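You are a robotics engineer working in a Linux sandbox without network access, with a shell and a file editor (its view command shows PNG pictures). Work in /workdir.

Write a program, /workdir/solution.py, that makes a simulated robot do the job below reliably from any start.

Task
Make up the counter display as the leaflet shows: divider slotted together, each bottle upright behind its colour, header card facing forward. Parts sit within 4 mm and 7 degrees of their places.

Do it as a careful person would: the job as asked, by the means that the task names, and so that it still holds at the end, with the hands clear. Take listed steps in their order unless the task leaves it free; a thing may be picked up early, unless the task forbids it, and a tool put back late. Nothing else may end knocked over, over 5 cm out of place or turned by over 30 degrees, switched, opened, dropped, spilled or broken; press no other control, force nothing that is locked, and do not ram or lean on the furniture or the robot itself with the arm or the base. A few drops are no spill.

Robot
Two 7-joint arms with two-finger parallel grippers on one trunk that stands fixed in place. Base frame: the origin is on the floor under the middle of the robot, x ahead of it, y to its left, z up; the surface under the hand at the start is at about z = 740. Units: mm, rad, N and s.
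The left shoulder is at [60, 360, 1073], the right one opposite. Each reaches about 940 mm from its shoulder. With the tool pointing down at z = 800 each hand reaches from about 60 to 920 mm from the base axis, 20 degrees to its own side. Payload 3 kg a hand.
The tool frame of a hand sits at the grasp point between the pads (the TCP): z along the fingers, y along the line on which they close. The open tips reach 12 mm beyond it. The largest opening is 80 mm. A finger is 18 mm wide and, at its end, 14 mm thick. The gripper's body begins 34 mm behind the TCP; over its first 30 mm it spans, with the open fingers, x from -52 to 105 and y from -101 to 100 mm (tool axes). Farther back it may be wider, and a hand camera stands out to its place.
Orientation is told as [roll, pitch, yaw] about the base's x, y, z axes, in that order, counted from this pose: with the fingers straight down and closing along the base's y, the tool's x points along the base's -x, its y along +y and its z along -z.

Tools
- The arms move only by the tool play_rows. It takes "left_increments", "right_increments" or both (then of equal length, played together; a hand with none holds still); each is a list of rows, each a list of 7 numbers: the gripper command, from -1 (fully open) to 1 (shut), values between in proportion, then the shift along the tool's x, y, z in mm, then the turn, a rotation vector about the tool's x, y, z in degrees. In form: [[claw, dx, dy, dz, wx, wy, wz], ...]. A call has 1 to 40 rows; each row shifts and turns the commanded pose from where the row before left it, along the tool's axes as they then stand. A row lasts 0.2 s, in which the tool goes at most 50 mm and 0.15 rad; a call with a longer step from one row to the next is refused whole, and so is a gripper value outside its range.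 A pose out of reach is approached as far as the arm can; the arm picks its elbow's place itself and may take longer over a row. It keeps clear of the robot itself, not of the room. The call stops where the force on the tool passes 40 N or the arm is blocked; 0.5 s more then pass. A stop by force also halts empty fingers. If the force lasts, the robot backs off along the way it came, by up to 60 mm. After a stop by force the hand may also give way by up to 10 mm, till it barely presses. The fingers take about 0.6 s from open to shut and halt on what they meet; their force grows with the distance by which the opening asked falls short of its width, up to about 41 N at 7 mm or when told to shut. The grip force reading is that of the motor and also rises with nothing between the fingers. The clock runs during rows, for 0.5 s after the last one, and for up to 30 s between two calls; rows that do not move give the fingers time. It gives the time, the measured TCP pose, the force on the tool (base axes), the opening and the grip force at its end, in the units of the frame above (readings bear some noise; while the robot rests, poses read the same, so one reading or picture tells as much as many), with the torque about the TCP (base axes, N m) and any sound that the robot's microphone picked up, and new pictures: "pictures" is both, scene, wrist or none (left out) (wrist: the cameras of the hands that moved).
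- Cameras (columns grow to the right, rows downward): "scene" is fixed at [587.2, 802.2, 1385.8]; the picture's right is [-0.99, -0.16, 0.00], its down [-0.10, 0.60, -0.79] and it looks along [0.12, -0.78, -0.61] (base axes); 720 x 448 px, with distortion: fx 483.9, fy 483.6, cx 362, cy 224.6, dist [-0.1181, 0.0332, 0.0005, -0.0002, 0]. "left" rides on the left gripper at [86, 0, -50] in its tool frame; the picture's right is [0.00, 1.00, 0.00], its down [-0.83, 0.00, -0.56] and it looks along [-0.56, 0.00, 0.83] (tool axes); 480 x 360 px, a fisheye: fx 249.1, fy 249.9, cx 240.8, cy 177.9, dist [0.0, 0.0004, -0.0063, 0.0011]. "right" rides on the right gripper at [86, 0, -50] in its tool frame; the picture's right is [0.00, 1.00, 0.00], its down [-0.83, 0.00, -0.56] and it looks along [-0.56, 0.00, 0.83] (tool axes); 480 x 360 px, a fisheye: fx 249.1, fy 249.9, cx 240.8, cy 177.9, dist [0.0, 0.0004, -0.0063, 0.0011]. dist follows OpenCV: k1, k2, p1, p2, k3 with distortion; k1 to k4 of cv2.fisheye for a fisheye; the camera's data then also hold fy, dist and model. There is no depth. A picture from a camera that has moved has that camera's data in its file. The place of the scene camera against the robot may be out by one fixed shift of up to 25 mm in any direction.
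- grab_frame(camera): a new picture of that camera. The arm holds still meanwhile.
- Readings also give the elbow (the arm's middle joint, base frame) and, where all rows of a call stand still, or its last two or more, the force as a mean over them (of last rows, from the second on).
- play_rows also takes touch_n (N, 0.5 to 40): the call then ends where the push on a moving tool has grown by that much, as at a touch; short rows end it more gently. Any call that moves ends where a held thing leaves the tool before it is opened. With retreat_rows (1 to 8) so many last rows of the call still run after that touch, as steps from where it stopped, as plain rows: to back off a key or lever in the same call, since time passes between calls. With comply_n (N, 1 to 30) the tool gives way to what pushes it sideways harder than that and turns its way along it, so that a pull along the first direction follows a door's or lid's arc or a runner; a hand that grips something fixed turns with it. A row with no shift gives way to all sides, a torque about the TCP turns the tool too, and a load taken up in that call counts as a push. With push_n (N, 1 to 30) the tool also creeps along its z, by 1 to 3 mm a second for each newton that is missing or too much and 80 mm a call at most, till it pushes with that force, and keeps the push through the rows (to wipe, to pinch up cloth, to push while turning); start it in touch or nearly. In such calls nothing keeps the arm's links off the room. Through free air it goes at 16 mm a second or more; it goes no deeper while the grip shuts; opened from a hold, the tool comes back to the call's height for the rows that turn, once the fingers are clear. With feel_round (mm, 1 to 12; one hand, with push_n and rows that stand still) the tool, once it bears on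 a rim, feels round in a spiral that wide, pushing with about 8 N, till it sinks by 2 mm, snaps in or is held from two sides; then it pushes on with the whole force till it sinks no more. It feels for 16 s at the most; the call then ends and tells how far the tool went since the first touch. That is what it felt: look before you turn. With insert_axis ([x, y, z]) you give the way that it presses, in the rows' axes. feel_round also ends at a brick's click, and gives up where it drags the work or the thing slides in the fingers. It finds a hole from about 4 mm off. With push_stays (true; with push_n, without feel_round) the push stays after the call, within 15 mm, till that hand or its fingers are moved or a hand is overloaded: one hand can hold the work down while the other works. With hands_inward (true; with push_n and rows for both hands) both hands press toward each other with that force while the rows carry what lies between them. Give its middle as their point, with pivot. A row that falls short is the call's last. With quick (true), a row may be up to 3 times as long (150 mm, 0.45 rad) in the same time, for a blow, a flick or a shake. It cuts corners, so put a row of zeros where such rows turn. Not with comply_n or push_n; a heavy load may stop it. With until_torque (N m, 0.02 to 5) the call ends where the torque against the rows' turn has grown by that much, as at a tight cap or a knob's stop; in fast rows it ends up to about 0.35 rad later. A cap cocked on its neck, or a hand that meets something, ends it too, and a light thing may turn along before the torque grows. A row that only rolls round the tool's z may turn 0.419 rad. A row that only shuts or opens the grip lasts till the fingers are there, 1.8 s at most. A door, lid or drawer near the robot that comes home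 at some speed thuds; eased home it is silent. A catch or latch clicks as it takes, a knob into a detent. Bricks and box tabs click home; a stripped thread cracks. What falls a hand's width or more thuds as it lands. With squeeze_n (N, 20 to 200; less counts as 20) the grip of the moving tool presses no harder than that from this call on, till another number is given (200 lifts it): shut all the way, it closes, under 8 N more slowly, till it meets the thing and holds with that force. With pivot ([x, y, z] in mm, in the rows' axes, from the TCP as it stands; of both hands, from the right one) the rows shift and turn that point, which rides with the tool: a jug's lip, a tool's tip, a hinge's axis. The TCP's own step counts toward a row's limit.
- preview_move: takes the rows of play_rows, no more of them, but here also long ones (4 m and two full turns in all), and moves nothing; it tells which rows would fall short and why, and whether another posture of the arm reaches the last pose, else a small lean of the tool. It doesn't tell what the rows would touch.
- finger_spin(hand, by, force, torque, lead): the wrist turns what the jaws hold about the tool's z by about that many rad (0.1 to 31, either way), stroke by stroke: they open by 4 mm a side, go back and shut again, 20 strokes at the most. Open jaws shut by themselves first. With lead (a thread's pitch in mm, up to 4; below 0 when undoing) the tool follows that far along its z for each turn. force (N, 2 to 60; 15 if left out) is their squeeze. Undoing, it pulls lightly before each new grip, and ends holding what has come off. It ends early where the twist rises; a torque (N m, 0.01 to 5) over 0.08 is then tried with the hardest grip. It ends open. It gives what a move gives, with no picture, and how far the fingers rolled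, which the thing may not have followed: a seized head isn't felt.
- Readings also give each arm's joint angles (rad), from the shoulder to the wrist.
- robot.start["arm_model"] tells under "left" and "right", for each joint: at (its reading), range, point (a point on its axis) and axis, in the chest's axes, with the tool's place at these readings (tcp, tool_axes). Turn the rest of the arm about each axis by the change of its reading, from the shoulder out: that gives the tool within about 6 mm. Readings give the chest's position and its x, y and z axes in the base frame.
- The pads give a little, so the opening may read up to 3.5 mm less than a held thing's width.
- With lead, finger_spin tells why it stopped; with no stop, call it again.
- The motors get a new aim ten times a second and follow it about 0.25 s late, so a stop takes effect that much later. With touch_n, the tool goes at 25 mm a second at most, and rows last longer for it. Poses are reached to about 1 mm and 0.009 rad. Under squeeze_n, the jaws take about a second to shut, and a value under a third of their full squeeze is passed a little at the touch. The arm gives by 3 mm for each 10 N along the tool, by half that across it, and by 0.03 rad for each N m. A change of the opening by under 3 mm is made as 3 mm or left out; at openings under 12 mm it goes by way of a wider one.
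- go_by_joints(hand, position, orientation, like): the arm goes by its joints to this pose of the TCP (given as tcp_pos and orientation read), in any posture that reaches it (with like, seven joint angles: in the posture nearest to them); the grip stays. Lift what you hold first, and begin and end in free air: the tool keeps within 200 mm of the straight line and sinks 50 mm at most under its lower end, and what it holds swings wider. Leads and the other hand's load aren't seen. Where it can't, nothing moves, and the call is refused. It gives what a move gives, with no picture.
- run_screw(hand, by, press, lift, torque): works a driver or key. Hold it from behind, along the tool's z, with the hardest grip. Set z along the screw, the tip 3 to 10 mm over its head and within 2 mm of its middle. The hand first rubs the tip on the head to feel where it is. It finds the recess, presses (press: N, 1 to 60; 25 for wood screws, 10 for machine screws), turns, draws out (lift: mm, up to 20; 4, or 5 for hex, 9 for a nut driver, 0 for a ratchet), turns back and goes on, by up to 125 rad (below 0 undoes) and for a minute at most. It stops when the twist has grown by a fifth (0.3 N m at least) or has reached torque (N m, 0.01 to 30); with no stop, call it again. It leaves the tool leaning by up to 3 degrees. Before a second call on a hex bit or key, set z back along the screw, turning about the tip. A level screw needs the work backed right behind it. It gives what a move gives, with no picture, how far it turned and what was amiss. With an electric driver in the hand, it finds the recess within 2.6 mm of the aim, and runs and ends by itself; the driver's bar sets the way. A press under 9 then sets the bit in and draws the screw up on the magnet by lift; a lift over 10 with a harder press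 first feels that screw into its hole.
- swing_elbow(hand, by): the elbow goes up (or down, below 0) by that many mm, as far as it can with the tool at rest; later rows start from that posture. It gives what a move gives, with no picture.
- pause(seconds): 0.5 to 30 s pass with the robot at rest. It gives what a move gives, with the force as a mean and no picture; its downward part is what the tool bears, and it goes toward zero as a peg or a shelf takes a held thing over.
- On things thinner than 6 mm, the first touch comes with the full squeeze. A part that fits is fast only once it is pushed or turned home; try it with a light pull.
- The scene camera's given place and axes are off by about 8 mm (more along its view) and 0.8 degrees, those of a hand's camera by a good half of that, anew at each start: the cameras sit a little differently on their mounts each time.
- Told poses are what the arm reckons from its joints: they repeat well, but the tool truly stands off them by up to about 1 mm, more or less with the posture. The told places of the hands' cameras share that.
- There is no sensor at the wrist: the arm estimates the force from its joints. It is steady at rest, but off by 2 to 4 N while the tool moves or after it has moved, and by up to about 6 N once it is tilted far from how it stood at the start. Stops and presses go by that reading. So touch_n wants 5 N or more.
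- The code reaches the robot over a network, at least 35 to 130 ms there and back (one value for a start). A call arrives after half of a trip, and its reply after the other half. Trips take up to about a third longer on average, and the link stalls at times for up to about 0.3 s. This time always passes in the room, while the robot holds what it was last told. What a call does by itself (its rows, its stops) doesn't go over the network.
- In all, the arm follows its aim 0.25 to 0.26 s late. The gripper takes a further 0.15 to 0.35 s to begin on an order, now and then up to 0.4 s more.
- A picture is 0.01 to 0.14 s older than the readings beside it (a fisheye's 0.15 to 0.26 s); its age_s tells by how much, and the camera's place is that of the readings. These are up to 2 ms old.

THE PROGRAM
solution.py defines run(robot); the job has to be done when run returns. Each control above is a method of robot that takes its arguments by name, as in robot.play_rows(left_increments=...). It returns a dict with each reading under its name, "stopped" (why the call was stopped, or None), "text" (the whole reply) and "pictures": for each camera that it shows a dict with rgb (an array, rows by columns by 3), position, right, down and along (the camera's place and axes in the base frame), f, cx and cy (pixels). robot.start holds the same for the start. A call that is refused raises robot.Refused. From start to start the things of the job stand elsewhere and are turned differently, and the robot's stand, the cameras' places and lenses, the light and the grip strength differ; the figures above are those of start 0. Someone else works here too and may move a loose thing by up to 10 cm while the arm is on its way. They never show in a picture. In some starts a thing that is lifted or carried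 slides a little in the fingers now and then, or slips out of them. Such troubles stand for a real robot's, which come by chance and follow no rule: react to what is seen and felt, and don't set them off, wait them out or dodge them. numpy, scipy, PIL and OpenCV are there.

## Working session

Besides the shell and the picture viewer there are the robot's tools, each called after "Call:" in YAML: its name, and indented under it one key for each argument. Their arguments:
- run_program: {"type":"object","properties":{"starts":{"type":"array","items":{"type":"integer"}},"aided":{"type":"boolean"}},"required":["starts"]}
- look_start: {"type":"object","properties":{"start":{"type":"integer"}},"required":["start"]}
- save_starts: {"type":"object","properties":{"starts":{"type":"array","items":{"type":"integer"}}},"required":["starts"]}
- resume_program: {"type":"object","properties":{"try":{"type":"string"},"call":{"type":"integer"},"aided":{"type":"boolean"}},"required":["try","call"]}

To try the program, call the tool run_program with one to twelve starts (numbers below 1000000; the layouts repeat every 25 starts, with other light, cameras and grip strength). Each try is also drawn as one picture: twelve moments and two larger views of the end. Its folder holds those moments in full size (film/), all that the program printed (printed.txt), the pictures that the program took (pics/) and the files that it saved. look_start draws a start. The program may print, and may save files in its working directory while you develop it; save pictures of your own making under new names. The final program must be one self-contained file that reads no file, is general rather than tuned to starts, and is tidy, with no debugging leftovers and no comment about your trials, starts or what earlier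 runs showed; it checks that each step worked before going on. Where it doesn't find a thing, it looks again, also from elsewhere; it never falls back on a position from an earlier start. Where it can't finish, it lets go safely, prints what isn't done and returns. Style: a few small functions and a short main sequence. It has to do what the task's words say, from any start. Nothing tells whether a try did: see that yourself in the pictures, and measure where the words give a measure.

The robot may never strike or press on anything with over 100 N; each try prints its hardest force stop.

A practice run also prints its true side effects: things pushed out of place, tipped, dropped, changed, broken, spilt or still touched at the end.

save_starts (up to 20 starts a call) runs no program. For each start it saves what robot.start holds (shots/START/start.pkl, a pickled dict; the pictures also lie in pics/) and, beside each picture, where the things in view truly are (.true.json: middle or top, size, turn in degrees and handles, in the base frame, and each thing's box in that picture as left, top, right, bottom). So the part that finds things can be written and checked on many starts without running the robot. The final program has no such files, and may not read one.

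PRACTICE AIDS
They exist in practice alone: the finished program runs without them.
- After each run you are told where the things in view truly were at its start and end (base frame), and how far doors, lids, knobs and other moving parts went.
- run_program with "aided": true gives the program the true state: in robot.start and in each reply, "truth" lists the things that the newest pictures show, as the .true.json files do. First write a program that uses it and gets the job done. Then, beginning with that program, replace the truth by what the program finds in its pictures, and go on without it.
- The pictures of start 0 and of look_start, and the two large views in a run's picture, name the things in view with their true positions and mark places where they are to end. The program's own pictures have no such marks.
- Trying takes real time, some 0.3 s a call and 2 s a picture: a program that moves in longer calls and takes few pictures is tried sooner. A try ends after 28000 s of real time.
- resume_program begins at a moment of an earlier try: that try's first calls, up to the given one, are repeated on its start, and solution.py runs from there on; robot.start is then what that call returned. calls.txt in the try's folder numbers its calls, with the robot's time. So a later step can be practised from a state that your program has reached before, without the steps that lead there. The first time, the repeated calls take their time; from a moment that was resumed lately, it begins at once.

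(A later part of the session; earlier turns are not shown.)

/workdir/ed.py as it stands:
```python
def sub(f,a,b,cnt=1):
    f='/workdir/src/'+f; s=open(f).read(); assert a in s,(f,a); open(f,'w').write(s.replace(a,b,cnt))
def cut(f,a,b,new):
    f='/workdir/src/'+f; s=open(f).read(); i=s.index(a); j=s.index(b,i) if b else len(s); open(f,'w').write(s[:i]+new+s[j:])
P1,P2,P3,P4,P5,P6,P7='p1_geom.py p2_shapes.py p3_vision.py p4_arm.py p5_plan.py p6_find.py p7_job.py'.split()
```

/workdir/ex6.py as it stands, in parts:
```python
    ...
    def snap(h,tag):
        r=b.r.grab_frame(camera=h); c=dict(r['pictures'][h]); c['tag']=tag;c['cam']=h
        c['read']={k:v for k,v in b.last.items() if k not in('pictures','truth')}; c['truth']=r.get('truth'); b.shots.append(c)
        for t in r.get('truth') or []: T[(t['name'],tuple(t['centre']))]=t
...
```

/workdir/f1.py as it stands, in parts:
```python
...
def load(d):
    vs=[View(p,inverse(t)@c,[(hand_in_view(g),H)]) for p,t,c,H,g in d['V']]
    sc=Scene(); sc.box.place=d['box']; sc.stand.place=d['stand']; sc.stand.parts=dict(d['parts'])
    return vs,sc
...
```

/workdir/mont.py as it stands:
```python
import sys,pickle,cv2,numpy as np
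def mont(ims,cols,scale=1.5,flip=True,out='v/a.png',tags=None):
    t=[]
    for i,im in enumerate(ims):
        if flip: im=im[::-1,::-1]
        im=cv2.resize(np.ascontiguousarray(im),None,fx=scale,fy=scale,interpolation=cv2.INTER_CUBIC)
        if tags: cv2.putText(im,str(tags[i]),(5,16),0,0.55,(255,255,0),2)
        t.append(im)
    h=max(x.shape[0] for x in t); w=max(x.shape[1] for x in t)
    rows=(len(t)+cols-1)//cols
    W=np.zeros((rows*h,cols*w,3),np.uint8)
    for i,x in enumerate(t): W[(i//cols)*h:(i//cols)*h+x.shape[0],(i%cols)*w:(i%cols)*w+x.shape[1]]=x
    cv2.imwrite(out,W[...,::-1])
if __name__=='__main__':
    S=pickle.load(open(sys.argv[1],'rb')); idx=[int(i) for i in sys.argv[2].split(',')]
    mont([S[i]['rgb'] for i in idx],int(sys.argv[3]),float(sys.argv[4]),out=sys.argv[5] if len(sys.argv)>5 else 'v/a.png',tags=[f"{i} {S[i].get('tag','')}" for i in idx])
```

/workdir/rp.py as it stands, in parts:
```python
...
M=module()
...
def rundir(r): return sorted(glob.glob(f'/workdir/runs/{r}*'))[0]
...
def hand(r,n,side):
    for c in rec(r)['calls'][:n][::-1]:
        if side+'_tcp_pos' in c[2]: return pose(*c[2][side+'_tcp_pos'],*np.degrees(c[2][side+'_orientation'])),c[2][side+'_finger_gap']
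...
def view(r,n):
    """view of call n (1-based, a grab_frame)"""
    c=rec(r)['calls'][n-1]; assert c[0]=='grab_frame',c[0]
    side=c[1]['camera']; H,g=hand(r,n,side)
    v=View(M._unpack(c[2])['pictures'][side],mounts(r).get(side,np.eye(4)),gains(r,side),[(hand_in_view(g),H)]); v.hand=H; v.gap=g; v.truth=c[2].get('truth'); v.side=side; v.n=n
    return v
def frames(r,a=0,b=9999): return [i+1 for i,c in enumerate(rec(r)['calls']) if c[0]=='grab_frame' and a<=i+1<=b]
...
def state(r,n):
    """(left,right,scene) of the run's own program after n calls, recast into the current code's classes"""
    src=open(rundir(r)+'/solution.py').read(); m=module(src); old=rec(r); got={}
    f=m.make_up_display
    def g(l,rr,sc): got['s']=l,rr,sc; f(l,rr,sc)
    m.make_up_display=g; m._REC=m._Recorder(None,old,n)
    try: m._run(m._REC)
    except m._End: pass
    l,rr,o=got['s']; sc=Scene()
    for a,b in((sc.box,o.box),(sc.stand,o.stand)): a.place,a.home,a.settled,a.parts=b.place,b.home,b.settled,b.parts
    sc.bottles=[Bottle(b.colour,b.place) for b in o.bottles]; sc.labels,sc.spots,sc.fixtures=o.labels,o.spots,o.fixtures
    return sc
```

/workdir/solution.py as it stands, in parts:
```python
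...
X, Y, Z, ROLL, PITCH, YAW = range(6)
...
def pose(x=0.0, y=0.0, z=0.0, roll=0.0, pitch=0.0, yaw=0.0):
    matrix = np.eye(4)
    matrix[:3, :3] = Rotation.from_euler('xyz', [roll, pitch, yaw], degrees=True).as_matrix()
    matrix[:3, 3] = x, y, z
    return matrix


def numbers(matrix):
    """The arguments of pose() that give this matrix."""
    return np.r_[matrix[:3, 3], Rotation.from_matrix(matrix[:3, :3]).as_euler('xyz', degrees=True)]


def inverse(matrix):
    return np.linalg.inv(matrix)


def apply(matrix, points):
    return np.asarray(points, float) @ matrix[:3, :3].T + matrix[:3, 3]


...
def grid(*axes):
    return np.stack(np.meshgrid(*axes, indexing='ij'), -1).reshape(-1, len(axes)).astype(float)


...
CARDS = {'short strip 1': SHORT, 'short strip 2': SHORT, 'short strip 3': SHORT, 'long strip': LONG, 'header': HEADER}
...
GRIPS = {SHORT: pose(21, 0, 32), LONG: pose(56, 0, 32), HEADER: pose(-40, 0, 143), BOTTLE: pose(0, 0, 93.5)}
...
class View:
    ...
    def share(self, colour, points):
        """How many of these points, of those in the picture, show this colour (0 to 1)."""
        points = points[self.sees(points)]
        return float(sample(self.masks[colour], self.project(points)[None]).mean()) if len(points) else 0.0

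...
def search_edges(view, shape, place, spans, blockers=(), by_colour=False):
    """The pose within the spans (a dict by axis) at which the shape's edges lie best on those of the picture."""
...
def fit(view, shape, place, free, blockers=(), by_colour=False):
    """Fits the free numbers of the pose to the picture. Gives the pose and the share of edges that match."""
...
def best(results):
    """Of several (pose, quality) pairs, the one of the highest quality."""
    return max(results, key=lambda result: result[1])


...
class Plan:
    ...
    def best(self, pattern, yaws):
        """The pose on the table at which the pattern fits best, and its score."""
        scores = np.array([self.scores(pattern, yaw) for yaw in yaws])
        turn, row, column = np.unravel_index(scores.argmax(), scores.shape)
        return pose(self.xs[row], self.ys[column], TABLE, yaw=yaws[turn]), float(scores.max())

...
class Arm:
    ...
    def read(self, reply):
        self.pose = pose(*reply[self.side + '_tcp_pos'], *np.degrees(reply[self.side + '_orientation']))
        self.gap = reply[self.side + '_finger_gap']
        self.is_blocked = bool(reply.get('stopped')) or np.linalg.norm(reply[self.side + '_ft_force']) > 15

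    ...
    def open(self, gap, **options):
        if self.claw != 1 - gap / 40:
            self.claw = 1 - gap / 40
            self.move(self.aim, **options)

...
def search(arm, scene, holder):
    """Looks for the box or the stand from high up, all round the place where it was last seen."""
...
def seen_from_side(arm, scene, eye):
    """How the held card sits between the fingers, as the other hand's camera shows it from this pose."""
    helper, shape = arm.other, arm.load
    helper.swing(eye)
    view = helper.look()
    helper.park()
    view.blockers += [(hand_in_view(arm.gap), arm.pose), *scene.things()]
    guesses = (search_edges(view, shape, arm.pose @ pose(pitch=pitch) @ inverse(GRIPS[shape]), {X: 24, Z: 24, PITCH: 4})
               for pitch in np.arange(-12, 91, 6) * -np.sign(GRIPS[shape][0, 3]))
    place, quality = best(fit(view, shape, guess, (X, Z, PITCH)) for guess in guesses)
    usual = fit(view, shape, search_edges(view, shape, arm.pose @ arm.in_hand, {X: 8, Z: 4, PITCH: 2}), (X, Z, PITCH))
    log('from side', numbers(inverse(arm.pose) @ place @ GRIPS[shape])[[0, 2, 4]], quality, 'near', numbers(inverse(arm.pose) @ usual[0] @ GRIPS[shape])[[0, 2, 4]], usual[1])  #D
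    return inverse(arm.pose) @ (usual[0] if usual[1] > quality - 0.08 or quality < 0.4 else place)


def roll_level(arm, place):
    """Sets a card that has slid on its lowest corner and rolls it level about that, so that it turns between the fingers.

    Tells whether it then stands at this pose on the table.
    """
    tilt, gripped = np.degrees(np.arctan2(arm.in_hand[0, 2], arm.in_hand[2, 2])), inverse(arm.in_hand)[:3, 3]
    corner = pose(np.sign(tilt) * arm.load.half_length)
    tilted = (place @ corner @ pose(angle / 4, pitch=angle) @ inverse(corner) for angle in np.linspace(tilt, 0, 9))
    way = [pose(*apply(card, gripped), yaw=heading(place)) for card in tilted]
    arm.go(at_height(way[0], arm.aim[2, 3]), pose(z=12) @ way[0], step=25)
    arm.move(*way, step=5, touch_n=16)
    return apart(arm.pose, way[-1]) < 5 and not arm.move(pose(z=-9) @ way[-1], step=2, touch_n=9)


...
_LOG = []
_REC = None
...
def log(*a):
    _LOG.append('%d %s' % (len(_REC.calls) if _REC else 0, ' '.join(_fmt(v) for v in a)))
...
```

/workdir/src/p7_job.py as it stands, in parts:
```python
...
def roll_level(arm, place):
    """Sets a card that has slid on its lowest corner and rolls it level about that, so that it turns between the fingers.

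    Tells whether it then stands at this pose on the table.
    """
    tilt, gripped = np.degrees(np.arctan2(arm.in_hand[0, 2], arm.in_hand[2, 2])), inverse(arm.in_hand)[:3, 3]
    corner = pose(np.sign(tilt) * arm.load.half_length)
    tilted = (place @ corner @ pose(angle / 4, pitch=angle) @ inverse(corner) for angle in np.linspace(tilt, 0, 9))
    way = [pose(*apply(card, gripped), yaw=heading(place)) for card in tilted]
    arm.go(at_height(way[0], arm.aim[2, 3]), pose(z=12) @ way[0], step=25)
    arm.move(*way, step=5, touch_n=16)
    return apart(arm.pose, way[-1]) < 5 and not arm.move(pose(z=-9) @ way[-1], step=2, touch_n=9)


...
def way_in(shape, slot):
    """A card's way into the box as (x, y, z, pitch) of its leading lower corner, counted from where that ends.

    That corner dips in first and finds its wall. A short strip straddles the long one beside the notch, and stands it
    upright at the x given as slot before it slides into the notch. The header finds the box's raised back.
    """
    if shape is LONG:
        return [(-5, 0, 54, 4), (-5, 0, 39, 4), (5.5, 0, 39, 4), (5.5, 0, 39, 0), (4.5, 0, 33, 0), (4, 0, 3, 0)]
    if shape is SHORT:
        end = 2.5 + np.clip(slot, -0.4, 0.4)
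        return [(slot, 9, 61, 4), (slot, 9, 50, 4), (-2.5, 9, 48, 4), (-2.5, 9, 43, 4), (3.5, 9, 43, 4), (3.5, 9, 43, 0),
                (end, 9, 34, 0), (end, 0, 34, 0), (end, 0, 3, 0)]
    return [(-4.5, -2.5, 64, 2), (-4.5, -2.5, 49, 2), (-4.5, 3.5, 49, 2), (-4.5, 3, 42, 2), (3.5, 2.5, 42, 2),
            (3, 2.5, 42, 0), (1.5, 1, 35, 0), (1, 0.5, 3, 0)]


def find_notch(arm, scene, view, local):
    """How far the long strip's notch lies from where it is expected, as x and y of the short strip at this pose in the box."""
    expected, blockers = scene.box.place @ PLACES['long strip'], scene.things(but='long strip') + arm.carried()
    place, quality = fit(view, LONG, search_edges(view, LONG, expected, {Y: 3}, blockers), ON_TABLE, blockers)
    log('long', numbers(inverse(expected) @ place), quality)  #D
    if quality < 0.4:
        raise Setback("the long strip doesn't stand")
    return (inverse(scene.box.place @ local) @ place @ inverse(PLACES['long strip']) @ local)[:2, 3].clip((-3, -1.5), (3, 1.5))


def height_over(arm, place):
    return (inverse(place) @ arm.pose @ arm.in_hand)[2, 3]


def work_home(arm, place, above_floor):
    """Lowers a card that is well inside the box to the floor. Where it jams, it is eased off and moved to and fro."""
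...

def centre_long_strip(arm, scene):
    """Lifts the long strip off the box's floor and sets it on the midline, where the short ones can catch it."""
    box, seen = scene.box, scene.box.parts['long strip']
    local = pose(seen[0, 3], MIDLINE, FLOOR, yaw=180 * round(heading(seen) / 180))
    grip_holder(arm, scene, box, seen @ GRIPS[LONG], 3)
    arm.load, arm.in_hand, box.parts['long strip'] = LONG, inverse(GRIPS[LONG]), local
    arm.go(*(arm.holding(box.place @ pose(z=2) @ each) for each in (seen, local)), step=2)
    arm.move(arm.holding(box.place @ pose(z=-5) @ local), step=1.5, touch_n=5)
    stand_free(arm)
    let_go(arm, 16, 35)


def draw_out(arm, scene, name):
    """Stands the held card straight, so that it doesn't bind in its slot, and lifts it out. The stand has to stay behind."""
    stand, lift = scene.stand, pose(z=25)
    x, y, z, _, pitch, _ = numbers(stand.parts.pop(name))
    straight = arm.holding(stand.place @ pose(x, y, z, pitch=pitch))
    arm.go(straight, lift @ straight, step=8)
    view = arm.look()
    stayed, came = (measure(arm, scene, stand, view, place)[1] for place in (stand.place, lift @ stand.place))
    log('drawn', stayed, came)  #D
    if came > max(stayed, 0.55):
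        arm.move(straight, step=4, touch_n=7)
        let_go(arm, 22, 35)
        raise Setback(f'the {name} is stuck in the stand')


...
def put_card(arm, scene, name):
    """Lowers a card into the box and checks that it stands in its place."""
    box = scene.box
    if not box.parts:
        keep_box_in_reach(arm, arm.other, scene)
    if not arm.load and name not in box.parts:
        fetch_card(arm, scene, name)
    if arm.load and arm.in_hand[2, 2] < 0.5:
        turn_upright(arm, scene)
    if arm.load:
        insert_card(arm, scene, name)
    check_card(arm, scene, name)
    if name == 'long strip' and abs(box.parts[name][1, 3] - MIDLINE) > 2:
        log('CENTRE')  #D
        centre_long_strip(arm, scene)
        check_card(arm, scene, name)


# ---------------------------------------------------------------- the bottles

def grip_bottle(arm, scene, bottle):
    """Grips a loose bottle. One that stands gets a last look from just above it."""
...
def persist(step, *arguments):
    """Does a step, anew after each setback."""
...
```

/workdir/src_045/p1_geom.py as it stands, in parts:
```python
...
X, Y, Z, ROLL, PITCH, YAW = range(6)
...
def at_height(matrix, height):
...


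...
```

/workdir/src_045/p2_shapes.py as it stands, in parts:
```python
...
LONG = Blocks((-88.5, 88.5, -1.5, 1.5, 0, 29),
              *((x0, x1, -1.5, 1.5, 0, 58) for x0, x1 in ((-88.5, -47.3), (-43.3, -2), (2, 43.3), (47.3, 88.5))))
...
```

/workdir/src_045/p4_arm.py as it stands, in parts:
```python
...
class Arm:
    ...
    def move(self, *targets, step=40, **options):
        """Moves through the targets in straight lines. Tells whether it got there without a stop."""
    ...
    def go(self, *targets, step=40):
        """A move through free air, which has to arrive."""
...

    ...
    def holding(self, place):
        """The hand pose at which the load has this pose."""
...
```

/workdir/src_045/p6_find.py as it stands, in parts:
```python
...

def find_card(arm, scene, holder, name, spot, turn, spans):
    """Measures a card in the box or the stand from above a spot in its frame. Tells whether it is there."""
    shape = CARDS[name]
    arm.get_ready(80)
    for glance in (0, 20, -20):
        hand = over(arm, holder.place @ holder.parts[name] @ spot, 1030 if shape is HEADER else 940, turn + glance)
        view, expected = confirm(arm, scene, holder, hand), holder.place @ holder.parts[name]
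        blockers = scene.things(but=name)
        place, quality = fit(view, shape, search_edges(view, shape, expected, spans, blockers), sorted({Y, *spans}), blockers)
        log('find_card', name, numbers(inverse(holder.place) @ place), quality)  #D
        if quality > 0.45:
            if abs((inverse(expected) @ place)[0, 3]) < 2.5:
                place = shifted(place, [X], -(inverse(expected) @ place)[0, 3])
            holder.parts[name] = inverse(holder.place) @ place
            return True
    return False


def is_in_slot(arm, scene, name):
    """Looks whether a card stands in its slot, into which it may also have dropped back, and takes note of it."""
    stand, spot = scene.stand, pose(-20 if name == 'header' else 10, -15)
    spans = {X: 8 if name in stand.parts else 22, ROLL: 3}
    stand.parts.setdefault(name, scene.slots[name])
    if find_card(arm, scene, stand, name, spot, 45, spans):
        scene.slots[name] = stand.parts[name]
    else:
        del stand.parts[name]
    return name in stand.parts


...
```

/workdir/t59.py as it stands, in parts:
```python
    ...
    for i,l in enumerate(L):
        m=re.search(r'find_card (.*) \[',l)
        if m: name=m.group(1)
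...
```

```bash
cd /workdir; python - <<'E'
from ed import *
cut(P7,"    guesses = (search_edges(view, shape, arm.pose @ pose(pitch=pitch) @ inverse(GRIPS[shape])","def roll_level",'''    face = grid(np.arange(3 - shape.half_length, shape.half_length - 2, 4), [0], np.arange(3, 56, 4))

    def rated(guess, spans):
        place, quality = fit(view, shape, search_edges(view, shape, guess, spans), (X, Z, PITCH))
        return place, quality + view.share('orange', apply(place, face))

    slid = grid([4, -10, -24], np.arange(-12, 91, 6) * -np.sign(GRIPS[shape][0, 3]))
    place, score = best(rated(arm.pose @ pose(z=z, pitch=pitch) @ inverse(GRIPS[shape]), {X: 24, Z: 10, PITCH: 4})
                        for z, pitch in slid)
    usual, usual_score = rated(arm.pose @ arm.in_hand, {X: 8, Z: 4, PITCH: 2})
    log('from side', numbers(inverse(arm.pose) @ place @ GRIPS[shape])[[0, 2, 4]], score, 'near', numbers(inverse(arm.pose) @ usual @ GRIPS[shape])[[0, 2, 4]], usual_score)  #D
    return inverse(arm.pose) @ (usual if usual_score > score - 0.08 else place)


''')
E
cat > t60.py <<'E'
from rp import *
import re,types,time
out=[];ims=[]
for f in sorted(glob.glob('runs/0[34]*/log.txt')):
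    r=f[5:-8]; name=None
    for l in open(f):
        m=re.search(r'find_card (.*) \[',l)
        if m: name=m.group(1)
        if 'from side' in l and 'near' in l:
            n=frames(r,0,int(l.split()[0]))[-1]; v=view(r,n); H,g=hand(r,n,'left'); shape=CARDS[name]
            if '_WANT' in open(rundir(r)+'/solution.py').read() or r[:3] in('043',): 
                pass
            helper=types.SimpleNamespace(swing=lambda e:0,look=lambda:v,park=lambda:0)
            arm=types.SimpleNamespace(other=helper,load=shape,gap=g,pose=H,in_hand=inverse(GRIPS[shape]))
            t=time.time(); M.seen_from_side(arm,types.SimpleNamespace(things=lambda:[]),None)
            print(r,name[:5],l.strip().split(' near')[0].replace('from side',''),'NEW',M._LOG[-1][12:],'%.1f'%(time.time()-t))
E
python t60.py
```

```text
031_start21 long  128  [-0.4 -1.9 -1.0] 0.72 NEW [0.5 -1.1 -0.9] 1.73 near [0.6 -3.3 1.5] 1.71 2.0
031_start21 short 174  [5.2 -5.3 -9.7] 0.89 NEW [0.1 -2.2 -10.1] 1.83 near [3.6 -4.3 -2.0] 1.54 1.0
031_start21 short 185  [-1.4 2.1 1.2] 0.99 NEW [-0.3 1.8 1.0] 1.97 near [-0.3 1.3 1.4] 1.96 1.0
031_start21 short 220  [0.0 1.2 1.5] 0.90 NEW [1.2 0.4 1.6] 1.87 near [1.1 0.5 1.4] 1.87 1.0
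031_start21 short 233  [42.9 -22.9 -53.5] 0.70 NEW [8.8 -19.0 -54.1] 1.69 near [-2.4 -3.4 -1.3] 0.68 1.2
031_start3 long  142  [-1.0 0.1 -0.4] 0.85 NEW [-1.5 0.5 -0.4] 1.85 near [-1.5 0.4 -0.4] 1.85 1.9
031_start3 short 188  [-15.2 44.9 89.3] 0.97 NEW [-1.0 0.7 -0.0] 1.93 near [-1.0 0.7 -0.1] 1.92 0.9
031_start3 short 201  [-2.6 2.0 3.8] 0.85 NEW [-1.4 -0.3 3.9] 1.85 near [-1.4 -0.3 3.9] 1.85 1.1
031_start3 short 214  [-1.7 1.6 3.5] 0.90 NEW [-1.5 -0.7 3.5] 1.90 near [-1.5 -0.7 3.5] 1.90 1.1
031_start3 short 227  [-3.2 2.6 4.4] 0.88 NEW [-1.8 -0.1 4.2] 1.86 near [-1.8 -0.1 4.2] 1.87 1.1
031_start3 short 240  [-2.9 2.4 4.6] 0.92 NEW [-1.6 -0.5 4.6] 1.90 near [-1.6 -0.4 4.5] 1.91 1.0
031_start3 short 249  [-1.7 3.6 4.7] 0.94 NEW [-1.2 0.5 4.7] 1.90 near [-1.3 0.5 4.6] 1.89 1.1
031_start3 short 260  [0.1 -0.6 -0.2] 0.94 NEW [-0.2 -0.5 -0.2] 1.94 near [-0.2 -0.6 -0.1] 1.94 1.1
031_start3 short 269  [-0.4 1.4 0.9] 0.89 NEW [0.2 0.9 1.2] 1.82 near [0.2 1.0 1.1] 1.82 1.2
031_start3 short 278  [-0.8 0.8 1.0] 0.97 NEW [0.3 0.1 1.1] 1.91 near [0.3 0.1 1.1] 1.91 1.1
031_start3 short 287  [0.5 0.5 0.2] 0.97 NEW [0.3 0.2 -0.0] 1.91 near [0.3 0.2 0.1] 1.90 1.1
031_start3 short 296  [-0.4 0.5 -0.1] 0.94 NEW [-0.1 0.3 0.2] 1.89 near [-0.1 0.3 -0.0] 1.88 1.0
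031_start7 long  128  [-0.7 -0.4 -0.3] 0.79 NEW [-0.7 -0.6 -0.4] 1.76 near [-0.7 -0.6 -0.4] 1.77 1.8
031_start7 short 174  [-0.3 -0.5 -0.4] 0.90 NEW [0.2 -0.4 -0.7] 1.87 near [0.2 -0.4 -0.7] 1.87 1.2
031_start7 short 209  [-0.8 1.8 1.2] 0.92 NEW [-0.3 1.1 1.3] 1.88 near [-0.3 1.2 0.4] 1.77 1.1
031_start7 short 244  [-1.4 0.6 1.3] 0.88 NEW [-1.7 -0.7 -0.3] 1.89 near [-1.4 -0.2 1.3] 1.86 1.1
031_start7 short 257  [0.3 0.3 -0.3] 0.92 NEW [-1.9 0.3 -0.2] 1.86 near [-1.9 0.3 -0.1] 1.86 1.2
031_start7 heade 565  [-1.6 0.4 -0.0] 0.93 NEW [-2.6 -0.1 -0.1] 1.92 near [-2.2 -0.0 0.0] 1.91 1.4
031_start9 long  180  [-0.6 -1.1 0.2] 0.86 NEW [-0.2 -0.6 0.1] 1.84 near [-0.1 -0.4 -0.2] 1.82 1.5
031_start9 long  193  [-4.4 11.3 9.0] 0.82 NEW [-0.8 1.7 8.8] 1.82 near [0.2 -0.1 0.4] 1.08 1.9
031_start9 long  204  [0.5 0.8 -0.6] 0.82 NEW [0.4 2.2 -0.7] 1.76 near [0.1 2.2 -0.6] 1.74 1.8
031_start9 long  217  [43.6 -42.5 -25.0] 0.72 NEW [25.3 -22.9 -24.8] 1.76 near [2.5 1.5 -1.7] 0.46 1.7Traceback (most recent call last):
  File "/workdir/t60.py", line 10, in <module>
    n=frames(r,0,int(l.split()[0]))[-1]; v=view(r,n); H,g=hand(r,n,'left'); shape=CARDS[name]
                                           ~~~~^^^^^
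  File "/workdir/rp.py", line 30, in view
    v=View(M._unpack(c[2])['pictures'][side],mounts(r).get(side,np.eye(4)),gains(r,side),[(hand_in_view(g),H)]); v.hand=H; v.gap=g; v.truth=c[2].get('truth'); v.side=side; v.n=n
                                                                           ~~~~~^^^^^^^^
  File "/workdir/rp.py", line 24, in gains
    if (r,side) not in _g: _g[r,side]=white_balance(M._unpack(rec(r)['start'])['pictures'][side]['rgb'])
                                                    ~~~~~~~~~~~~~~~~~~~~~~~~~~~~~~~~~~~~~~^^^^^^
KeyError: 'right'
```

```bash
cd /workdir; sed -i "s#glob.glob('runs/0\[34\]\*/log.txt')#glob.glob('runs/03[4-9]*/log.txt')+glob.glob('runs/04*/log.txt')#; s#^    r=f\[5:-8\]; name=None#    r=f[5:-8]; name=None\n    if '_REPLAY = None' not in open(rundir(r)+'/solution.py').read(): continue#" t60.py; python t60.py | cut -c1-130
```

```text
Traceback (most recent call last):
  File "/workdir/t60.py", line 11, in <module>
    n=frames(r,0,int(l.split()[0]))[-1]; v=view(r,n); H,g=hand(r,n,'left'); shape=CARDS[name]
                                           ~~~~^^^^^
  File "/workdir/rp.py", line 30, in view
    v=View(M._unpack(c[2])['pictures'][side],mounts(r).get(side,np.eye(4)),gains(r,side),[(hand_in_view(g),H)]); v.hand=H; v.gap=g; v.truth=c[2].get('truth'); v.side=side; v.n=n
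                                                                           ~~~~~^^^^^^^^
  File "/workdir/rp.py", line 24, in gains
    if (r,side) not in _g: _g[r,side]=white_balance(M._unpack(rec(r)['start'])['pictures'][side]['rgb'])
                                                    ~~~~~~~~~~~~~~~~~~~~~~~~~~~~~~~~~~~~~~^^^^^^
KeyError: 'right'
```

```bash
cd /workdir; sed -i "s#^    if '_REPLAY = None' not in.*#    if 'from side' not in open(f).read() or 'right' not in rec(r)['start']['pictures']: continue#" t60.py; python t60.py | cut -c1-130
```

```text
037_start25 short 170  [-3.1 -2.5 -11.8] 0.96 NEW [-3.2 -2.6 -12.0] 1.95 near [-2.7 -0.3 0.2] 1.48 1.1
037_start25 short 181  [-0.0 0.9 0.2] 0.91 NEW [-0.4 0.8 0.4] 1.91 near [-0.4 0.8 0.4] 1.91 1.1
037_start28 short 175  [1.8 -0.4 0.5] 0.86 NEW [1.5 -0.5 0.6] 1.82 near [1.4 -0.5 0.5] 1.82 1.0
037_start34 short 267  [11.2 -18.7 -57.7] 0.90 NEW [11.1 -18.6 -57.8] 1.88 near [-5.8 1.8 0.2] 0.78 1.3
037_start34 short 279  [4.3 -0.1 1.0] 0.95 NEW [4.3 -0.2 1.0] 1.92 near [4.3 -0.2 1.0] 1.93 1.3
037_start35 short 232  [-0.6 0.1 1.0] 0.85 NEW [-0.7 0.3 1.1] 1.82 near [-0.6 0.3 0.9] 1.79 1.2
037_start45 heade 601  [-3.5 0.3 -0.4] 0.90 NEW [-3.5 0.6 -0.5] 1.94 near [-3.8 0.4 -0.7] 1.93 1.4
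037_start49 heade 514  [0.0 -0.0 0.1] 0.92 NEW [0.3 0.3 0.1] 1.91 near [0.2 0.3 0.1] 1.91 1.4
040_start30 short 254  [-0.4 1.4 4.8] 0.78 NEW [-2.1 -0.6 -0.2] 1.84 near [-2.1 -0.6 -0.1] 1.84 0.8
040_start40 short 174  [0.6 -0.4 0.3] 0.93 NEW [1.0 -0.1 0.3] 1.92 near [1.0 -0.1 0.3] 1.91 1.1
041_start30 long  156  [-2.4 -16.0 -28.3] 0.83 NEW [-2.0 -16.6 -27.8] 1.77 near [-1.1 0.9 0.9] 0.75 1.6
041_start30 long  167  [0.7 0.9 -0.5] 0.96 NEW [-0.2 0.9 -0.3] 1.91 near [-0.3 0.8 -0.3] 1.87 1.5
041_start40 short 232  [0.7 -0.8 0.6] 0.93 NEW [0.4 -0.3 0.6] 1.93 near [0.4 -0.3 0.6] 1.92 1.2
042_start203 short 243  [0.9 0.2 2.2] 0.92 NEW [1.1 -0.1 2.3] 1.90 near [1.1 -0.1 2.3] 1.88 0.9
042_start205 short 200  [-1.0 0.1 0.8] 0.86 NEW [-1.5 0.1 0.7] 1.86 near [-1.4 -0.0 0.8] 1.79 0.9
042_start205 short 243  [-0.4 0.1 1.3] 0.82 NEW [-0.4 -0.1 1.3] 1.78 near [-0.4 -0.1 1.3] 1.77 1.1
042_start206 short 197  [2.3 0.2 -0.0] 0.95 NEW [1.9 -0.1 -0.1] 1.92 near [1.9 -0.1 -0.1] 1.92 1.2
042_start206 short 238  [1.8 -3.6 -6.5] 0.90 NEW [1.9 -4.2 -6.5] 1.91 near [4.2 -1.9 1.3] 1.46 1.3
042_start206 short 249  [0.6 -0.0 0.8] 0.94 NEW [0.3 -0.7 1.0] 1.92 near [0.3 -0.7 1.0] 1.91 1.3
043_start205 short 206  [-2.2 3.4 -3.7] 0.84 NEW [-2.6 3.5 -3.8] 1.79 near [-0.5 0.4 0.8] 1.76 1.0
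043_start210 short 176  [-0.0 -4.6 -10.4] 0.77 NEW [-0.3 -3.9 -11.6] 1.73 near [5.7 -0.4 0.6] 1.42 1.1
043_start210 short 187  [0.1 -0.2 -0.2] 0.78 NEW [-0.5 -0.2 -0.2] 1.80 near [-0.5 -0.1 -0.2] 1.77 1.2
043_start212 short 180  [-0.5 -0.3 0.3] 0.94 NEW [-0.8 0.3 0.2] 1.91 near [-0.8 0.1 0.5] 1.90 1.3
043_start212 short 224  [0.4 -0.3 1.5] 0.88 NEW [0.0 -0.2 1.5] 1.86 near [0.0 -0.2 1.5] 1.84 1.1
044_start204 short 156  [-1.1 -1.7 1.0] 0.84 NEW [-1.3 -1.4 0.8] 1.80 near [-1.4 -1.6 1.1] 1.79 1.1
044_start204 short 168  [-1.4 -2.2 1.0] 0.82 NEW [-1.7 -2.1 1.1] 1.80 near [-1.7 -2.1 1.1] 1.79 1.1
044_start204 short 180  [-1.5 -1.9 1.1] 0.88 NEW [-1.7 -1.7 1.0] 1.85 near [-1.7 -1.7 1.1] 1.84 1.3
044_start204 short 192  [-1.4 -1.8 0.8] 0.85 NEW [-1.8 -2.2 0.9] 1.85 near [-1.7 -2.2 0.9] 1.85 1.3
044_start204 short 212  [-1.7 -1.8 0.9] 0.83 NEW [-1.8 -1.8 0.9] 1.82 near [-1.8 -1.8 0.9] 1.81 1.2
044_start205 short 259  [-2.1 -5.7 -18.0] 0.96 NEW [-2.0 -5.5 -18.1] 1.96 near [8.0 0.4 1.5] 1.45 1.1
044_start205 short 270  [1.6 1.2 1.2] 0.92 NEW [1.1 1.0 0.1] 1.92 near [1.5 0.5 1.1] 1.91 1.1
045_start219 short 189  [1.0 0.3 -0.3] 0.96 NEW [0.6 0.1 -0.3] 1.91 near [0.6 0.2 -0.3] 1.91 1.0
045_start221 short 211  [16.4 -0.8 2.0] 0.69 NEW [16.4 -25.0 2.2] 1.88 near [-4.6 0.3 -0.4] 1.12 1.2
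045_start221 short 224  [14.5 3.8 -4.2] 0.68 NEW [16.6 -22.9 0.3] 1.89 near [-6.5 -0.1 -1.6] 1.05 1.3
045_start221 short 237  [11.5 -5.5 -14.9] 0.66 NEW [16.3 -20.7 -0.0] 1.84 near [7.2 -2.2 1.1] 1.39 1.3
045_start221 short 250  [17.4 -1.2 2.2] 0.80 NEW [16.6 -20.5 0.2] 1.82 near [7.6 -0.8 2.3] 1.32 1.2
045_start222 short 180  [-3.0 -0.0 1.8] 0.83 NEW [-2.8 0.4 1.7] 1.83 near [-2.8 0.2 1.9] 1.82 1.3
045_start226 short 244  [-2.0 -0.3 2.1] 0.95 NEW [-2.5 0.3 2.0] 1.94 near [-2.5 0.3 2.0] 1.94 1.2
```

```bash
cd /workdir; python - <<'E'
from ed import *
sub(P7,"usual if usual_score > score - 0.08 else place","usual if usual_score > score - 0.08 or score < 1.2 else place")
sub(P7,"pose(z=12) @ way[0], step=25)","pose(z=35) @ way[0], step=25)")
cut(P7,"        end = 2.5 + np.clip(slot","    return [(-4.5, -2.5, 64","""        return [(slot, 9, 61, 4), (slot, 9, 50, 4), (-2.5, 9, 48, 4), (-2.5, 9, 43, 4), (3.5, 9, 43, 4), (3.5, 9, 43, 0),
                (2.5, 9, 32, 0), (2, 9, 30.3, 2.3), (3, 9, 33.7, -2.3), (2.5, 9, 32, 0), (2.5, 0, 32, 0), (2.5, 0, 3, 0)]
""")
sub(P7,"""A short strip straddles the long one beside the notch, and stands it
    upright at the x given as slot before it slides into the notch. The header finds the box's raised back.""",
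"""A short strip straddles the long one, which stands at the x given
    as slot, and rocks it upright onto the midline before it slides into its notch. The header finds the box's raised back.""")
cut(P7,"def centre_long_strip","def draw_out","")
cut(P7,"    if name == 'long strip' and abs(box.parts","\n\n# ---------------------------------------------------------------- the bottles","")
sub(P7,"search_edges(view, LONG, expected, {Y: 3}, blockers)","search_edges(view, LONG, expected, {Y: 4.5}, blockers)")
sub(P7,".clip((-3, -1.5), (3, 1.5))",".clip((-5, -1.5), (5, 1.5))")
sub(P6,"def find_card(arm, scene, holder, name, spot, turn, spans):","def find_card(arm, scene, holder, name, spot, turn, spans, least=0.45):")
sub(P6,"        if quality > 0.45:\n            if abs(","        if quality > least:\n            if abs(")
sub(P6,"""    spans = {X: 8 if name in stand.parts else 22, ROLL: 3}
""","""    span, least = (8, 0.45) if name in stand.parts else (22, 0.6)
""")
sub(P6,"spot, 45, spans):","spot, 45, {X: span, ROLL: 3}, least):")
E
grep -n -A16 "^def put_card" src/p7_job.py
cat > x6.txt <<'E'
# strips only, long strip set off the midline on purpose; halts before the notches cross and logs the truth
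import random as _random
def _t(key):
    return [(t['centre'], t['yaw'], t['tilt']) for t in _REC.calls[-1][2].get('truth') or [] if key in t['name']]
def _off():
    b, l = _t('box')[0], _t('long')[0]
    return apply(inverse(pose(*b[0], yaw=b[1])), l[0])[1] + 3.5, l[2]
_lower = lower_card; _N = [0]
def lower_card(arm, place, slot):
    if arm.load is LONG:
        _random.seed(int(abs(arm.pose[0, 3]) * 1000))
        off = _random.uniform(2, 4.2) * _random.choice((-1, 1)); log('OFFSET', off)
        return _lower(arm, place @ pose(y=off), slot)
    _N[0] += 1
    if _N[0] > 1: return _lower(arm, place, slot)
    log('TRUE before', _off(), 'slot', slot)
    end = -1 if slot > 0.5 else np.sign(GRIPS[arm.load][0, 3])
    corner = pose(end * arm.load.half_length)
    way = [arm.holding(place @ corner @ pose(end * x, y, z, pitch=end * pitch) @ inverse(corner))
           for x, y, z, pitch in way_in(arm.load, end * slot)]
    arm.go(at_height(way[0], arm.aim[2, 3]), step=15)
    arm.move(pose(z=10) @ way[0], step=15, touch_n=7)
    for a, b in ((0, 7), (7, 8), (8, 9), (9, 10), (10, 11)):
        ok = arm.move(*np.repeat(way[a:b], 3, 0), step=5, touch_n=7); snap(arm); log('TRUE', b, ok, _off())
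    work_home(arm, place, way[-1]); snap(arm); log('TRUE end', _off())
    return height_over(arm, place) < 4
def make_up_display(left, right, scene):
    persist(survey, left, right, scene)
    persist(place_box, left, right, scene)
    persist(pull_stand, left, scene)
    persist(header_aside, left, scene)
    for name in ('long strip', 'short strip 1', 'short strip 2', 'short strip 3'):
        persist(put_card, left, scene, name)
    raise SystemError('end of test')
E
X=x6.txt python build.py
```

```text
383:def put_card(arm, scene, name):
384-    """Lowers a card into the box and checks that it stands in its place."""
385-    box = scene.box
386-    if not box.parts:
387-        keep_box_in_reach(arm, arm.other, scene)
388-    if not arm.load and name not in box.parts:
389-        fetch_card(arm, scene, name)
390-    if arm.load and arm.in_hand[2, 2] < 0.5:
391-        turn_upright(arm, scene)
392-    if arm.load:
393-        insert_card(arm, scene, name)
394-    check_card(arm, scene, name)
395-
396-
397-# ---------------------------------------------------------------- the bottles
398-
399-def grip_bottle(arm, scene, bottle):
```

Call:
run_program:
  starts: [204,205,211,219,221,222]
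  aided: true

```text
start 204: the program ran to its end; ended at 371 s after 242 calls; force stops 0; side effects: none; picture: runs/047_start204/film.png
truly, at the start (base frame, mm): counter box middle [605.0, -41.0, 771.0], turned 46.0 degrees; long divider strip middle [543.0, 309.0, 777.0], turned -69.0 degrees; short divider strip middle [390.0, 249.0, 777.0], turned -69.0 degrees; short divider strip middle [441.0, 269.0, 777.0], turned -69.0 degrees; short divider strip middle [492.0, 289.0, 777.0], turned -69.0 degrees; header card middle [593.0, 329.0, 833.0], turned -69.0 degrees; blue display bottle middle [461.0, -109.0, 797.0], turned -119.0 degrees; white display bottle middle [428.0, -226.0, 797.0], turned -87.0 degrees; pink display bottle middle [421.0, -295.0, 797.0], turned -119.0 degrees; orange display bottle middle [500.0, -200.0, 797.0], turned -114.0 degrees; blue display bottle middle [500.0, -402.0, 797.0], turned -100.0 degrees; white display bottle middle [620.0, -204.0, 797.0], turned -118.0 degrees; orange display bottle middle [679.0, -297.0, 797.0], turned -113.0 degrees; pink display bottle middle [666.0, -390.0, 797.0], turned 55.0 degrees; purple display bottle middle [525.0, -282.0, 797.0], turned -67.0 degrees; strip stand middle [492.0, 289.0, 752.0], turned -69.0 degrees
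truly, at the end (base frame, mm): counter box middle [603.0, -33.0, 771.0], turned 47.0 degrees; long divider strip middle [605.0, -36.0, 773.0], turned 47.0 degrees; short divider strip middle [606.0, -36.0, 773.0], turned 137.0 degrees; short divider strip middle [574.0, -69.0, 773.0], turned -43.0 degrees; short divider strip middle [636.0, -3.0, 773.0], turned 136.0 degrees; header card middle [570.0, 413.0, 830.0], turned -69.0 degrees; blue display bottle middle [461.0, -109.0, 797.0], turned -119.0 degrees; white display bottle middle [428.0, -226.0, 797.0], turned -87.0 degrees; pink display bottle middle [421.0, -295.0, 797.0], turned -119.0 degrees; orange display bottle middle [500.0, -200.0, 797.0], turned -114.0 degrees; blue display bottle middle [500.0, -402.0, 797.0], turned -100.0 degrees; white display bottle middle [620.0, -204.0, 797.0], turned -118.0 degrees; orange display bottle middle [679.0, -297.0, 797.0], turned -113.0 degrees; pink display bottle middle [666.0, -390.0, 797.0], turned 55.0 degrees; leaflet middle [885.0, -77.0, 873.0], turned -98.0 degrees; purple display bottle middle [525.0, -282.0, 797.0], turned -67.0 degrees
  raise SystemError('end of test')
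SystemError: end of test

start 205: the program ran to its end; ended at 416 s after 279 calls; force stops 0; side effects: none; picture: runs/047_start205/film.png
truly, at the start (base frame, mm): counter box middle [770.0, -122.0, 771.0], turned -17.0 degrees; long divider strip middle [790.0, 183.0, 777.0], turned -75.0 degrees; short divider strip middle [631.0, 140.0, 777.0], turned -75.0 degrees; short divider strip middle [684.0, 154.0, 777.0], turned -75.0 degrees; short divider strip middle [737.0, 169.0, 777.0], turned -75.0 degrees; header card middle [842.0, 197.0, 833.0], turned -75.0 degrees; blue display bottle middle [616.0, -237.0, 797.0], turned -125.0 degrees; white display bottle middle [586.0, -332.0, 797.0], turned -52.0 degrees; pink display bottle middle [603.0, -412.0, 797.0], turned -117.0 degrees; orange display bottle middle [698.0, -289.0, 797.0], turned -102.0 degrees; blue display bottle middle [700.0, -502.0, 797.0], turned 42.0 degrees; white display bottle middle [839.0, -297.0, 797.0], turned 73.0 degrees; orange display bottle middle [927.0, -315.0, 797.0], turned -112.0 degrees; pink display bottle middle [815.0, -509.0, 797.0], turned -154.0 degrees; purple display bottle middle [725.0, -382.0, 797.0], turned -67.0 degrees; strip stand middle [737.0, 169.0, 752.0], turned -75.0 degrees
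truly, at the end (base frame, mm): counter box middle [661.0, -64.0, 771.0], turned -16.0 degrees; long divider strip middle [660.0, -68.0, 773.0], turned 164.0 degrees; short divider strip middle [660.0, -68.0, 773.0], turned 74.0 degrees; short divider strip middle [617.0, -55.0, 773.0], turned 73.0 degrees; short divider strip middle [704.0, -80.0, 773.0], turned 73.0 degrees; header card middle [811.0, 278.0, 830.0], turned -74.0 degrees; blue display bottle middle [616.0, -237.0, 797.0], turned -125.0 degrees; white display bottle middle [586.0, -332.0, 797.0], turned -52.0 degrees; pink display bottle middle [603.0, -412.0, 797.0], turned -117.0 degrees; orange display bottle middle [698.0, -289.0, 797.0], turned -102.0 degrees; blue display bottle middle [700.0, -502.0, 797.0], turned 42.0 degrees; white display bottle middle [839.0, -297.0, 797.0], turned 73.0 degrees; orange display bottle middle [927.0, -315.0, 797.0], turned -112.0 degrees; pink display bottle middle [815.0, -509.0, 797.0], turned -154.0 degrees; strip stand middle [727.0, 165.0, 752.0], turned -75.0 degrees; purple display bottle middle [725.0, -382.0, 797.0], turned -67.0 degrees
  raise SystemError('end of test')
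SystemError: end of test

start 211: the program ran to its end; ended at 386 s after 255 calls; force stops 0; side effects: none; picture: runs/047_start211/film.png
truly, at the start (base frame, mm): counter box middle [629.0, 162.0, 771.0], turned -16.0 degrees; long divider strip middle [795.0, 375.0, 777.0], turned -62.0 degrees; short divider strip middle [649.0, 298.0, 777.0], turned -62.0 degrees; short divider strip middle [697.0, 324.0, 777.0], turned -62.0 degrees; short divider strip middle [746.0, 350.0, 777.0], turned -62.0 degrees; header card middle [842.0, 400.0, 833.0], turned -62.0 degrees; blue display bottle middle [559.0, -157.0, 797.0], turned -93.0 degrees; white display bottle middle [569.0, -248.0, 797.0], turned -81.0 degrees; pink display bottle middle [562.0, -334.0, 797.0], turned -102.0 degrees; orange display bottle middle [758.0, -68.0, 797.0], turned -98.0 degrees; blue display bottle middle [677.0, -345.0, 797.0], turned -64.0 degrees; white display bottle middle [673.0, -38.0, 797.0], turned -64.0 degrees; orange display bottle middle [798.0, -151.0, 797.0], turned -144.0 degrees; pink display bottle middle [858.0, -257.0, 797.0], turned -88.0 degrees; purple display bottle middle [675.0, -232.0, 797.0], turned -67.0 degrees
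truly, at the end (base frame, mm): counter box middle [624.0, 140.0, 771.0], turned -44.0 degrees; long divider strip middle [622.0, 138.0, 773.0], turned -45.0 degrees; short divider strip middle [622.0, 137.0, 773.0], turned 46.0 degrees; short divider strip middle [590.0, 169.0, 773.0], turned 45.0 degrees; short divider strip middle [654.0, 106.0, 773.0], turned 45.0 degrees; header card middle [801.0, 476.0, 830.0], turned -63.0 degrees; blue display bottle middle [559.0, -157.0, 797.0], turned -93.0 degrees; white display bottle middle [569.0, -248.0, 797.0], turned -81.0 degrees; pink display bottle middle [562.0, -334.0, 797.0], turned -102.0 degrees; orange display bottle middle [758.0, -68.0, 797.0], turned -98.0 degrees; blue display bottle middle [677.0, -345.0, 797.0], turned -64.0 degrees; white display bottle middle [673.0, -38.0, 797.0], turned -64.0 degrees; orange display bottle middle [798.0, -151.0, 797.0], turned -144.0 degrees; pink display bottle middle [858.0, -257.0, 797.0], turned -88.0 degrees; strip stand middle [743.0, 348.0, 752.0], turned -63.0 degrees; leaflet middle [989.0, 17.0, 873.0], turned -104.0 degrees
  raise SystemError('end of test')
SystemError: end of test

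start 219: the program ran to its end; ended at 387 s after 256 calls; force stops 0; side effects: none; picture: runs/047_start219/film.png
truly, at the start (base frame, mm): counter box middle [779.0, -80.0, 771.0], turned 48.0 degrees; long divider strip middle [750.0, 144.0, 777.0], turned -86.0 degrees; short divider strip middle [586.0, 132.0, 777.0], turned -86.0 degrees; short divider strip middle [640.0, 136.0, 777.0], turned -86.0 degrees; short divider strip middle [695.0, 140.0, 777.0], turned -86.0 degrees; header card middle [803.0, 149.0, 833.0], turned -86.0 degrees; blue display bottle middle [637.0, -163.0, 797.0], turned -118.0 degrees; white display bottle middle [552.0, -368.0, 797.0], turned -107.0 degrees; pink display bottle middle [558.0, -469.0, 797.0], turned -128.0 degrees; orange display bottle middle [632.0, -262.0, 797.0], turned -126.0 degrees; blue display bottle middle [669.0, -528.0, 797.0], turned -120.0 degrees; white display bottle middle [777.0, -243.0, 797.0], turned -104.0 degrees; orange display bottle middle [749.0, -315.0, 797.0], turned -114.0 degrees; pink display bottle middle [795.0, -429.0, 797.0], turned -55.0 degrees; purple display bottle middle [675.0, -382.0, 797.0], turned -67.0 degrees; strip stand middle [695.0, 140.0, 752.0], turned -86.0 degrees
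truly, at the end (base frame, mm): counter box middle [660.0, -11.0, 771.0], turned 49.0 degrees; long divider strip middle [663.0, -12.0, 773.0], turned 48.0 degrees; short divider strip middle [663.0, -13.0, 773.0], turned 140.0 degrees; short divider strip middle [633.0, -46.0, 773.0], turned 139.0 degrees; short divider strip middle [693.0, 22.0, 773.0], turned 138.0 degrees; header card middle [804.0, 236.0, 830.0], turned -84.0 degrees; blue display bottle middle [637.0, -163.0, 797.0], turned -118.0 degrees; white display bottle middle [552.0, -368.0, 797.0], turned -107.0 degrees; pink display bottle middle [558.0, -469.0, 797.0], turned -128.0 degrees; orange display bottle middle [632.0, -262.0, 797.0], turned -126.0 degrees; blue display bottle middle [669.0, -528.0, 797.0], turned -120.0 degrees; white display bottle middle [777.0, -243.0, 797.0], turned -104.0 degrees; orange display bottle middle [749.0, -315.0, 797.0], turned -114.0 degrees; pink display bottle middle [795.0, -429.0, 797.0], turned -55.0 degrees; strip stand middle [699.0, 141.0, 752.0], turned -85.0 degrees; purple display bottle middle [675.0, -382.0, 797.0], turned -67.0 degrees
  raise SystemError('end of test')
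SystemError: end of test

start 221: the program ran to its end; ended at 391 s after 255 calls; force stops 0; side effects: none; picture: runs/047_start221/film.png
truly, at the start (base frame, mm): counter box middle [608.0, 54.0, 771.0], turned 175.0 degrees; long divider strip middle [769.0, 325.0, 777.0], turned -105.0 degrees; short divider strip middle [610.0, 368.0, 777.0], turned -105.0 degrees; short divider strip middle [663.0, 354.0, 777.0], turned -105.0 degrees; short divider strip middle [716.0, 340.0, 777.0], turned -105.0 degrees; header card middle [821.0, 312.0, 833.0], turned -105.0 degrees; blue display bottle middle [629.0, -109.0, 797.0], turned -100.0 degrees; white display bottle middle [493.0, -185.0, 797.0], turned -81.0 degrees; pink display bottle middle [550.0, -408.0, 797.0], turned -25.0 degrees; orange display bottle middle [727.0, -63.0, 797.0], turned 91.0 degrees; blue display bottle middle [650.0, -415.0, 797.0], turned -113.0 degrees; white display bottle middle [670.0, -183.0, 797.0], turned -56.0 degrees; orange display bottle middle [819.0, -257.0, 797.0], turned -130.0 degrees; pink display bottle middle [702.0, -327.0, 797.0], turned 104.0 degrees; purple display bottle middle [625.0, -282.0, 797.0], turned -67.0 degrees; strip stand middle [716.0, 340.0, 752.0], turned -105.0 degrees
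truly, at the end (base frame, mm): counter box middle [607.0, 51.0, 771.0], turned 176.0 degrees; long divider strip middle [607.0, 55.0, 773.0], turned 176.0 degrees; short divider strip middle [608.0, 55.0, 773.0], turned -93.0 degrees; short divider strip middle [652.0, 51.0, 773.0], turned -94.0 degrees; short divider strip middle [562.0, 58.0, 773.0], turned -95.0 degrees; header card middle [807.0, 407.0, 830.0], turned -105.0 degrees; blue display bottle middle [629.0, -109.0, 797.0], turned -100.0 degrees; white display bottle middle [493.0, -185.0, 797.0], turned -81.0 degrees; pink display bottle middle [550.0, -408.0, 797.0], turned -25.0 degrees; orange display bottle middle [727.0, -63.0, 797.0], turned 91.0 degrees; blue display bottle middle [650.0, -415.0, 797.0], turned -113.0 degrees; white display bottle middle [670.0, -183.0, 797.0], turned -56.0 degrees; orange display bottle middle [819.0, -257.0, 797.0], turned -130.0 degrees; pink display bottle middle [702.0, -327.0, 797.0], turned 104.0 degrees; strip stand middle [678.0, 351.0, 752.0], turned -105.0 degrees; purple display bottle middle [625.0, -282.0, 797.0], turned -67.0 degrees
  raise SystemError('end of test')
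SystemError: end of test

start 222: the program ran to its end; ended at 382 s after 255 calls; force stops 0; side effects: none; picture: runs/047_start222/film.png
truly, at the start (base frame, mm): counter box middle [690.0, 91.0, 771.0], turned 95.0 degrees; long divider strip middle [635.0, 319.0, 777.0], turned -89.0 degrees; short divider strip middle [470.0, 316.0, 777.0], turned -89.0 degrees; short divider strip middle [525.0, 317.0, 777.0], turned -89.0 degrees; short divider strip middle [580.0, 318.0, 777.0], turned -89.0 degrees; header card middle [689.0, 320.0, 833.0], turned -89.0 degrees; blue display bottle middle [497.0, -98.0, 797.0], turned -142.0 degrees; white display bottle middle [481.0, -187.0, 797.0], turned -88.0 degrees; pink display bottle middle [555.0, -316.0, 797.0], turned -59.0 degrees; orange display bottle middle [569.0, -88.0, 797.0], turned -115.0 degrees; blue display bottle middle [553.0, -241.0, 797.0], turned -100.0 degrees; white display bottle middle [637.0, -209.0, 797.0], turned -67.0 degrees; orange display bottle middle [782.0, -274.0, 797.0], turned -37.0 degrees; pink display bottle middle [727.0, -406.0, 797.0], turned -75.0 degrees; purple display bottle middle [625.0, -282.0, 797.0], turned -67.0 degrees; strip stand middle [580.0, 318.0, 752.0], turned -89.0 degrees
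truly, at the end (base frame, mm): counter box middle [662.0, 48.0, 771.0], turned 138.0 degrees; long divider strip middle [664.0, 51.0, 773.0], turned 138.0 degrees; short divider strip middle [664.0, 51.0, 773.0], turned -131.0 degrees; short divider strip middle [698.0, 21.0, 773.0], turned -131.0 degrees; short divider strip middle [630.0, 81.0, 773.0], turned -131.0 degrees; header card middle [695.0, 406.0, 830.0], turned -89.0 degrees; blue display bottle middle [497.0, -98.0, 797.0], turned -142.0 degrees; white display bottle middle [481.0, -187.0, 797.0], turned -88.0 degrees; pink display bottle middle [555.0, -316.0, 797.0], turned -59.0 degrees; orange display bottle middle [569.0, -88.0, 797.0], turned -115.0 degrees; blue display bottle middle [553.0, -241.0, 797.0], turned -100.0 degrees; white display bottle middle [637.0, -209.0, 797.0], turned -67.0 degrees; orange display bottle middle [782.0, -274.0, 797.0], turned -37.0 degrees; pink display bottle middle [727.0, -406.0, 797.0], turned -75.0 degrees; leaflet middle [967.0, 72.0, 873.0], turned -105.0 degrees; strip stand middle [585.0, 318.0, 752.0], turned -89.0 degrees
  raise SystemError('end of test')
SystemError: end of test
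```

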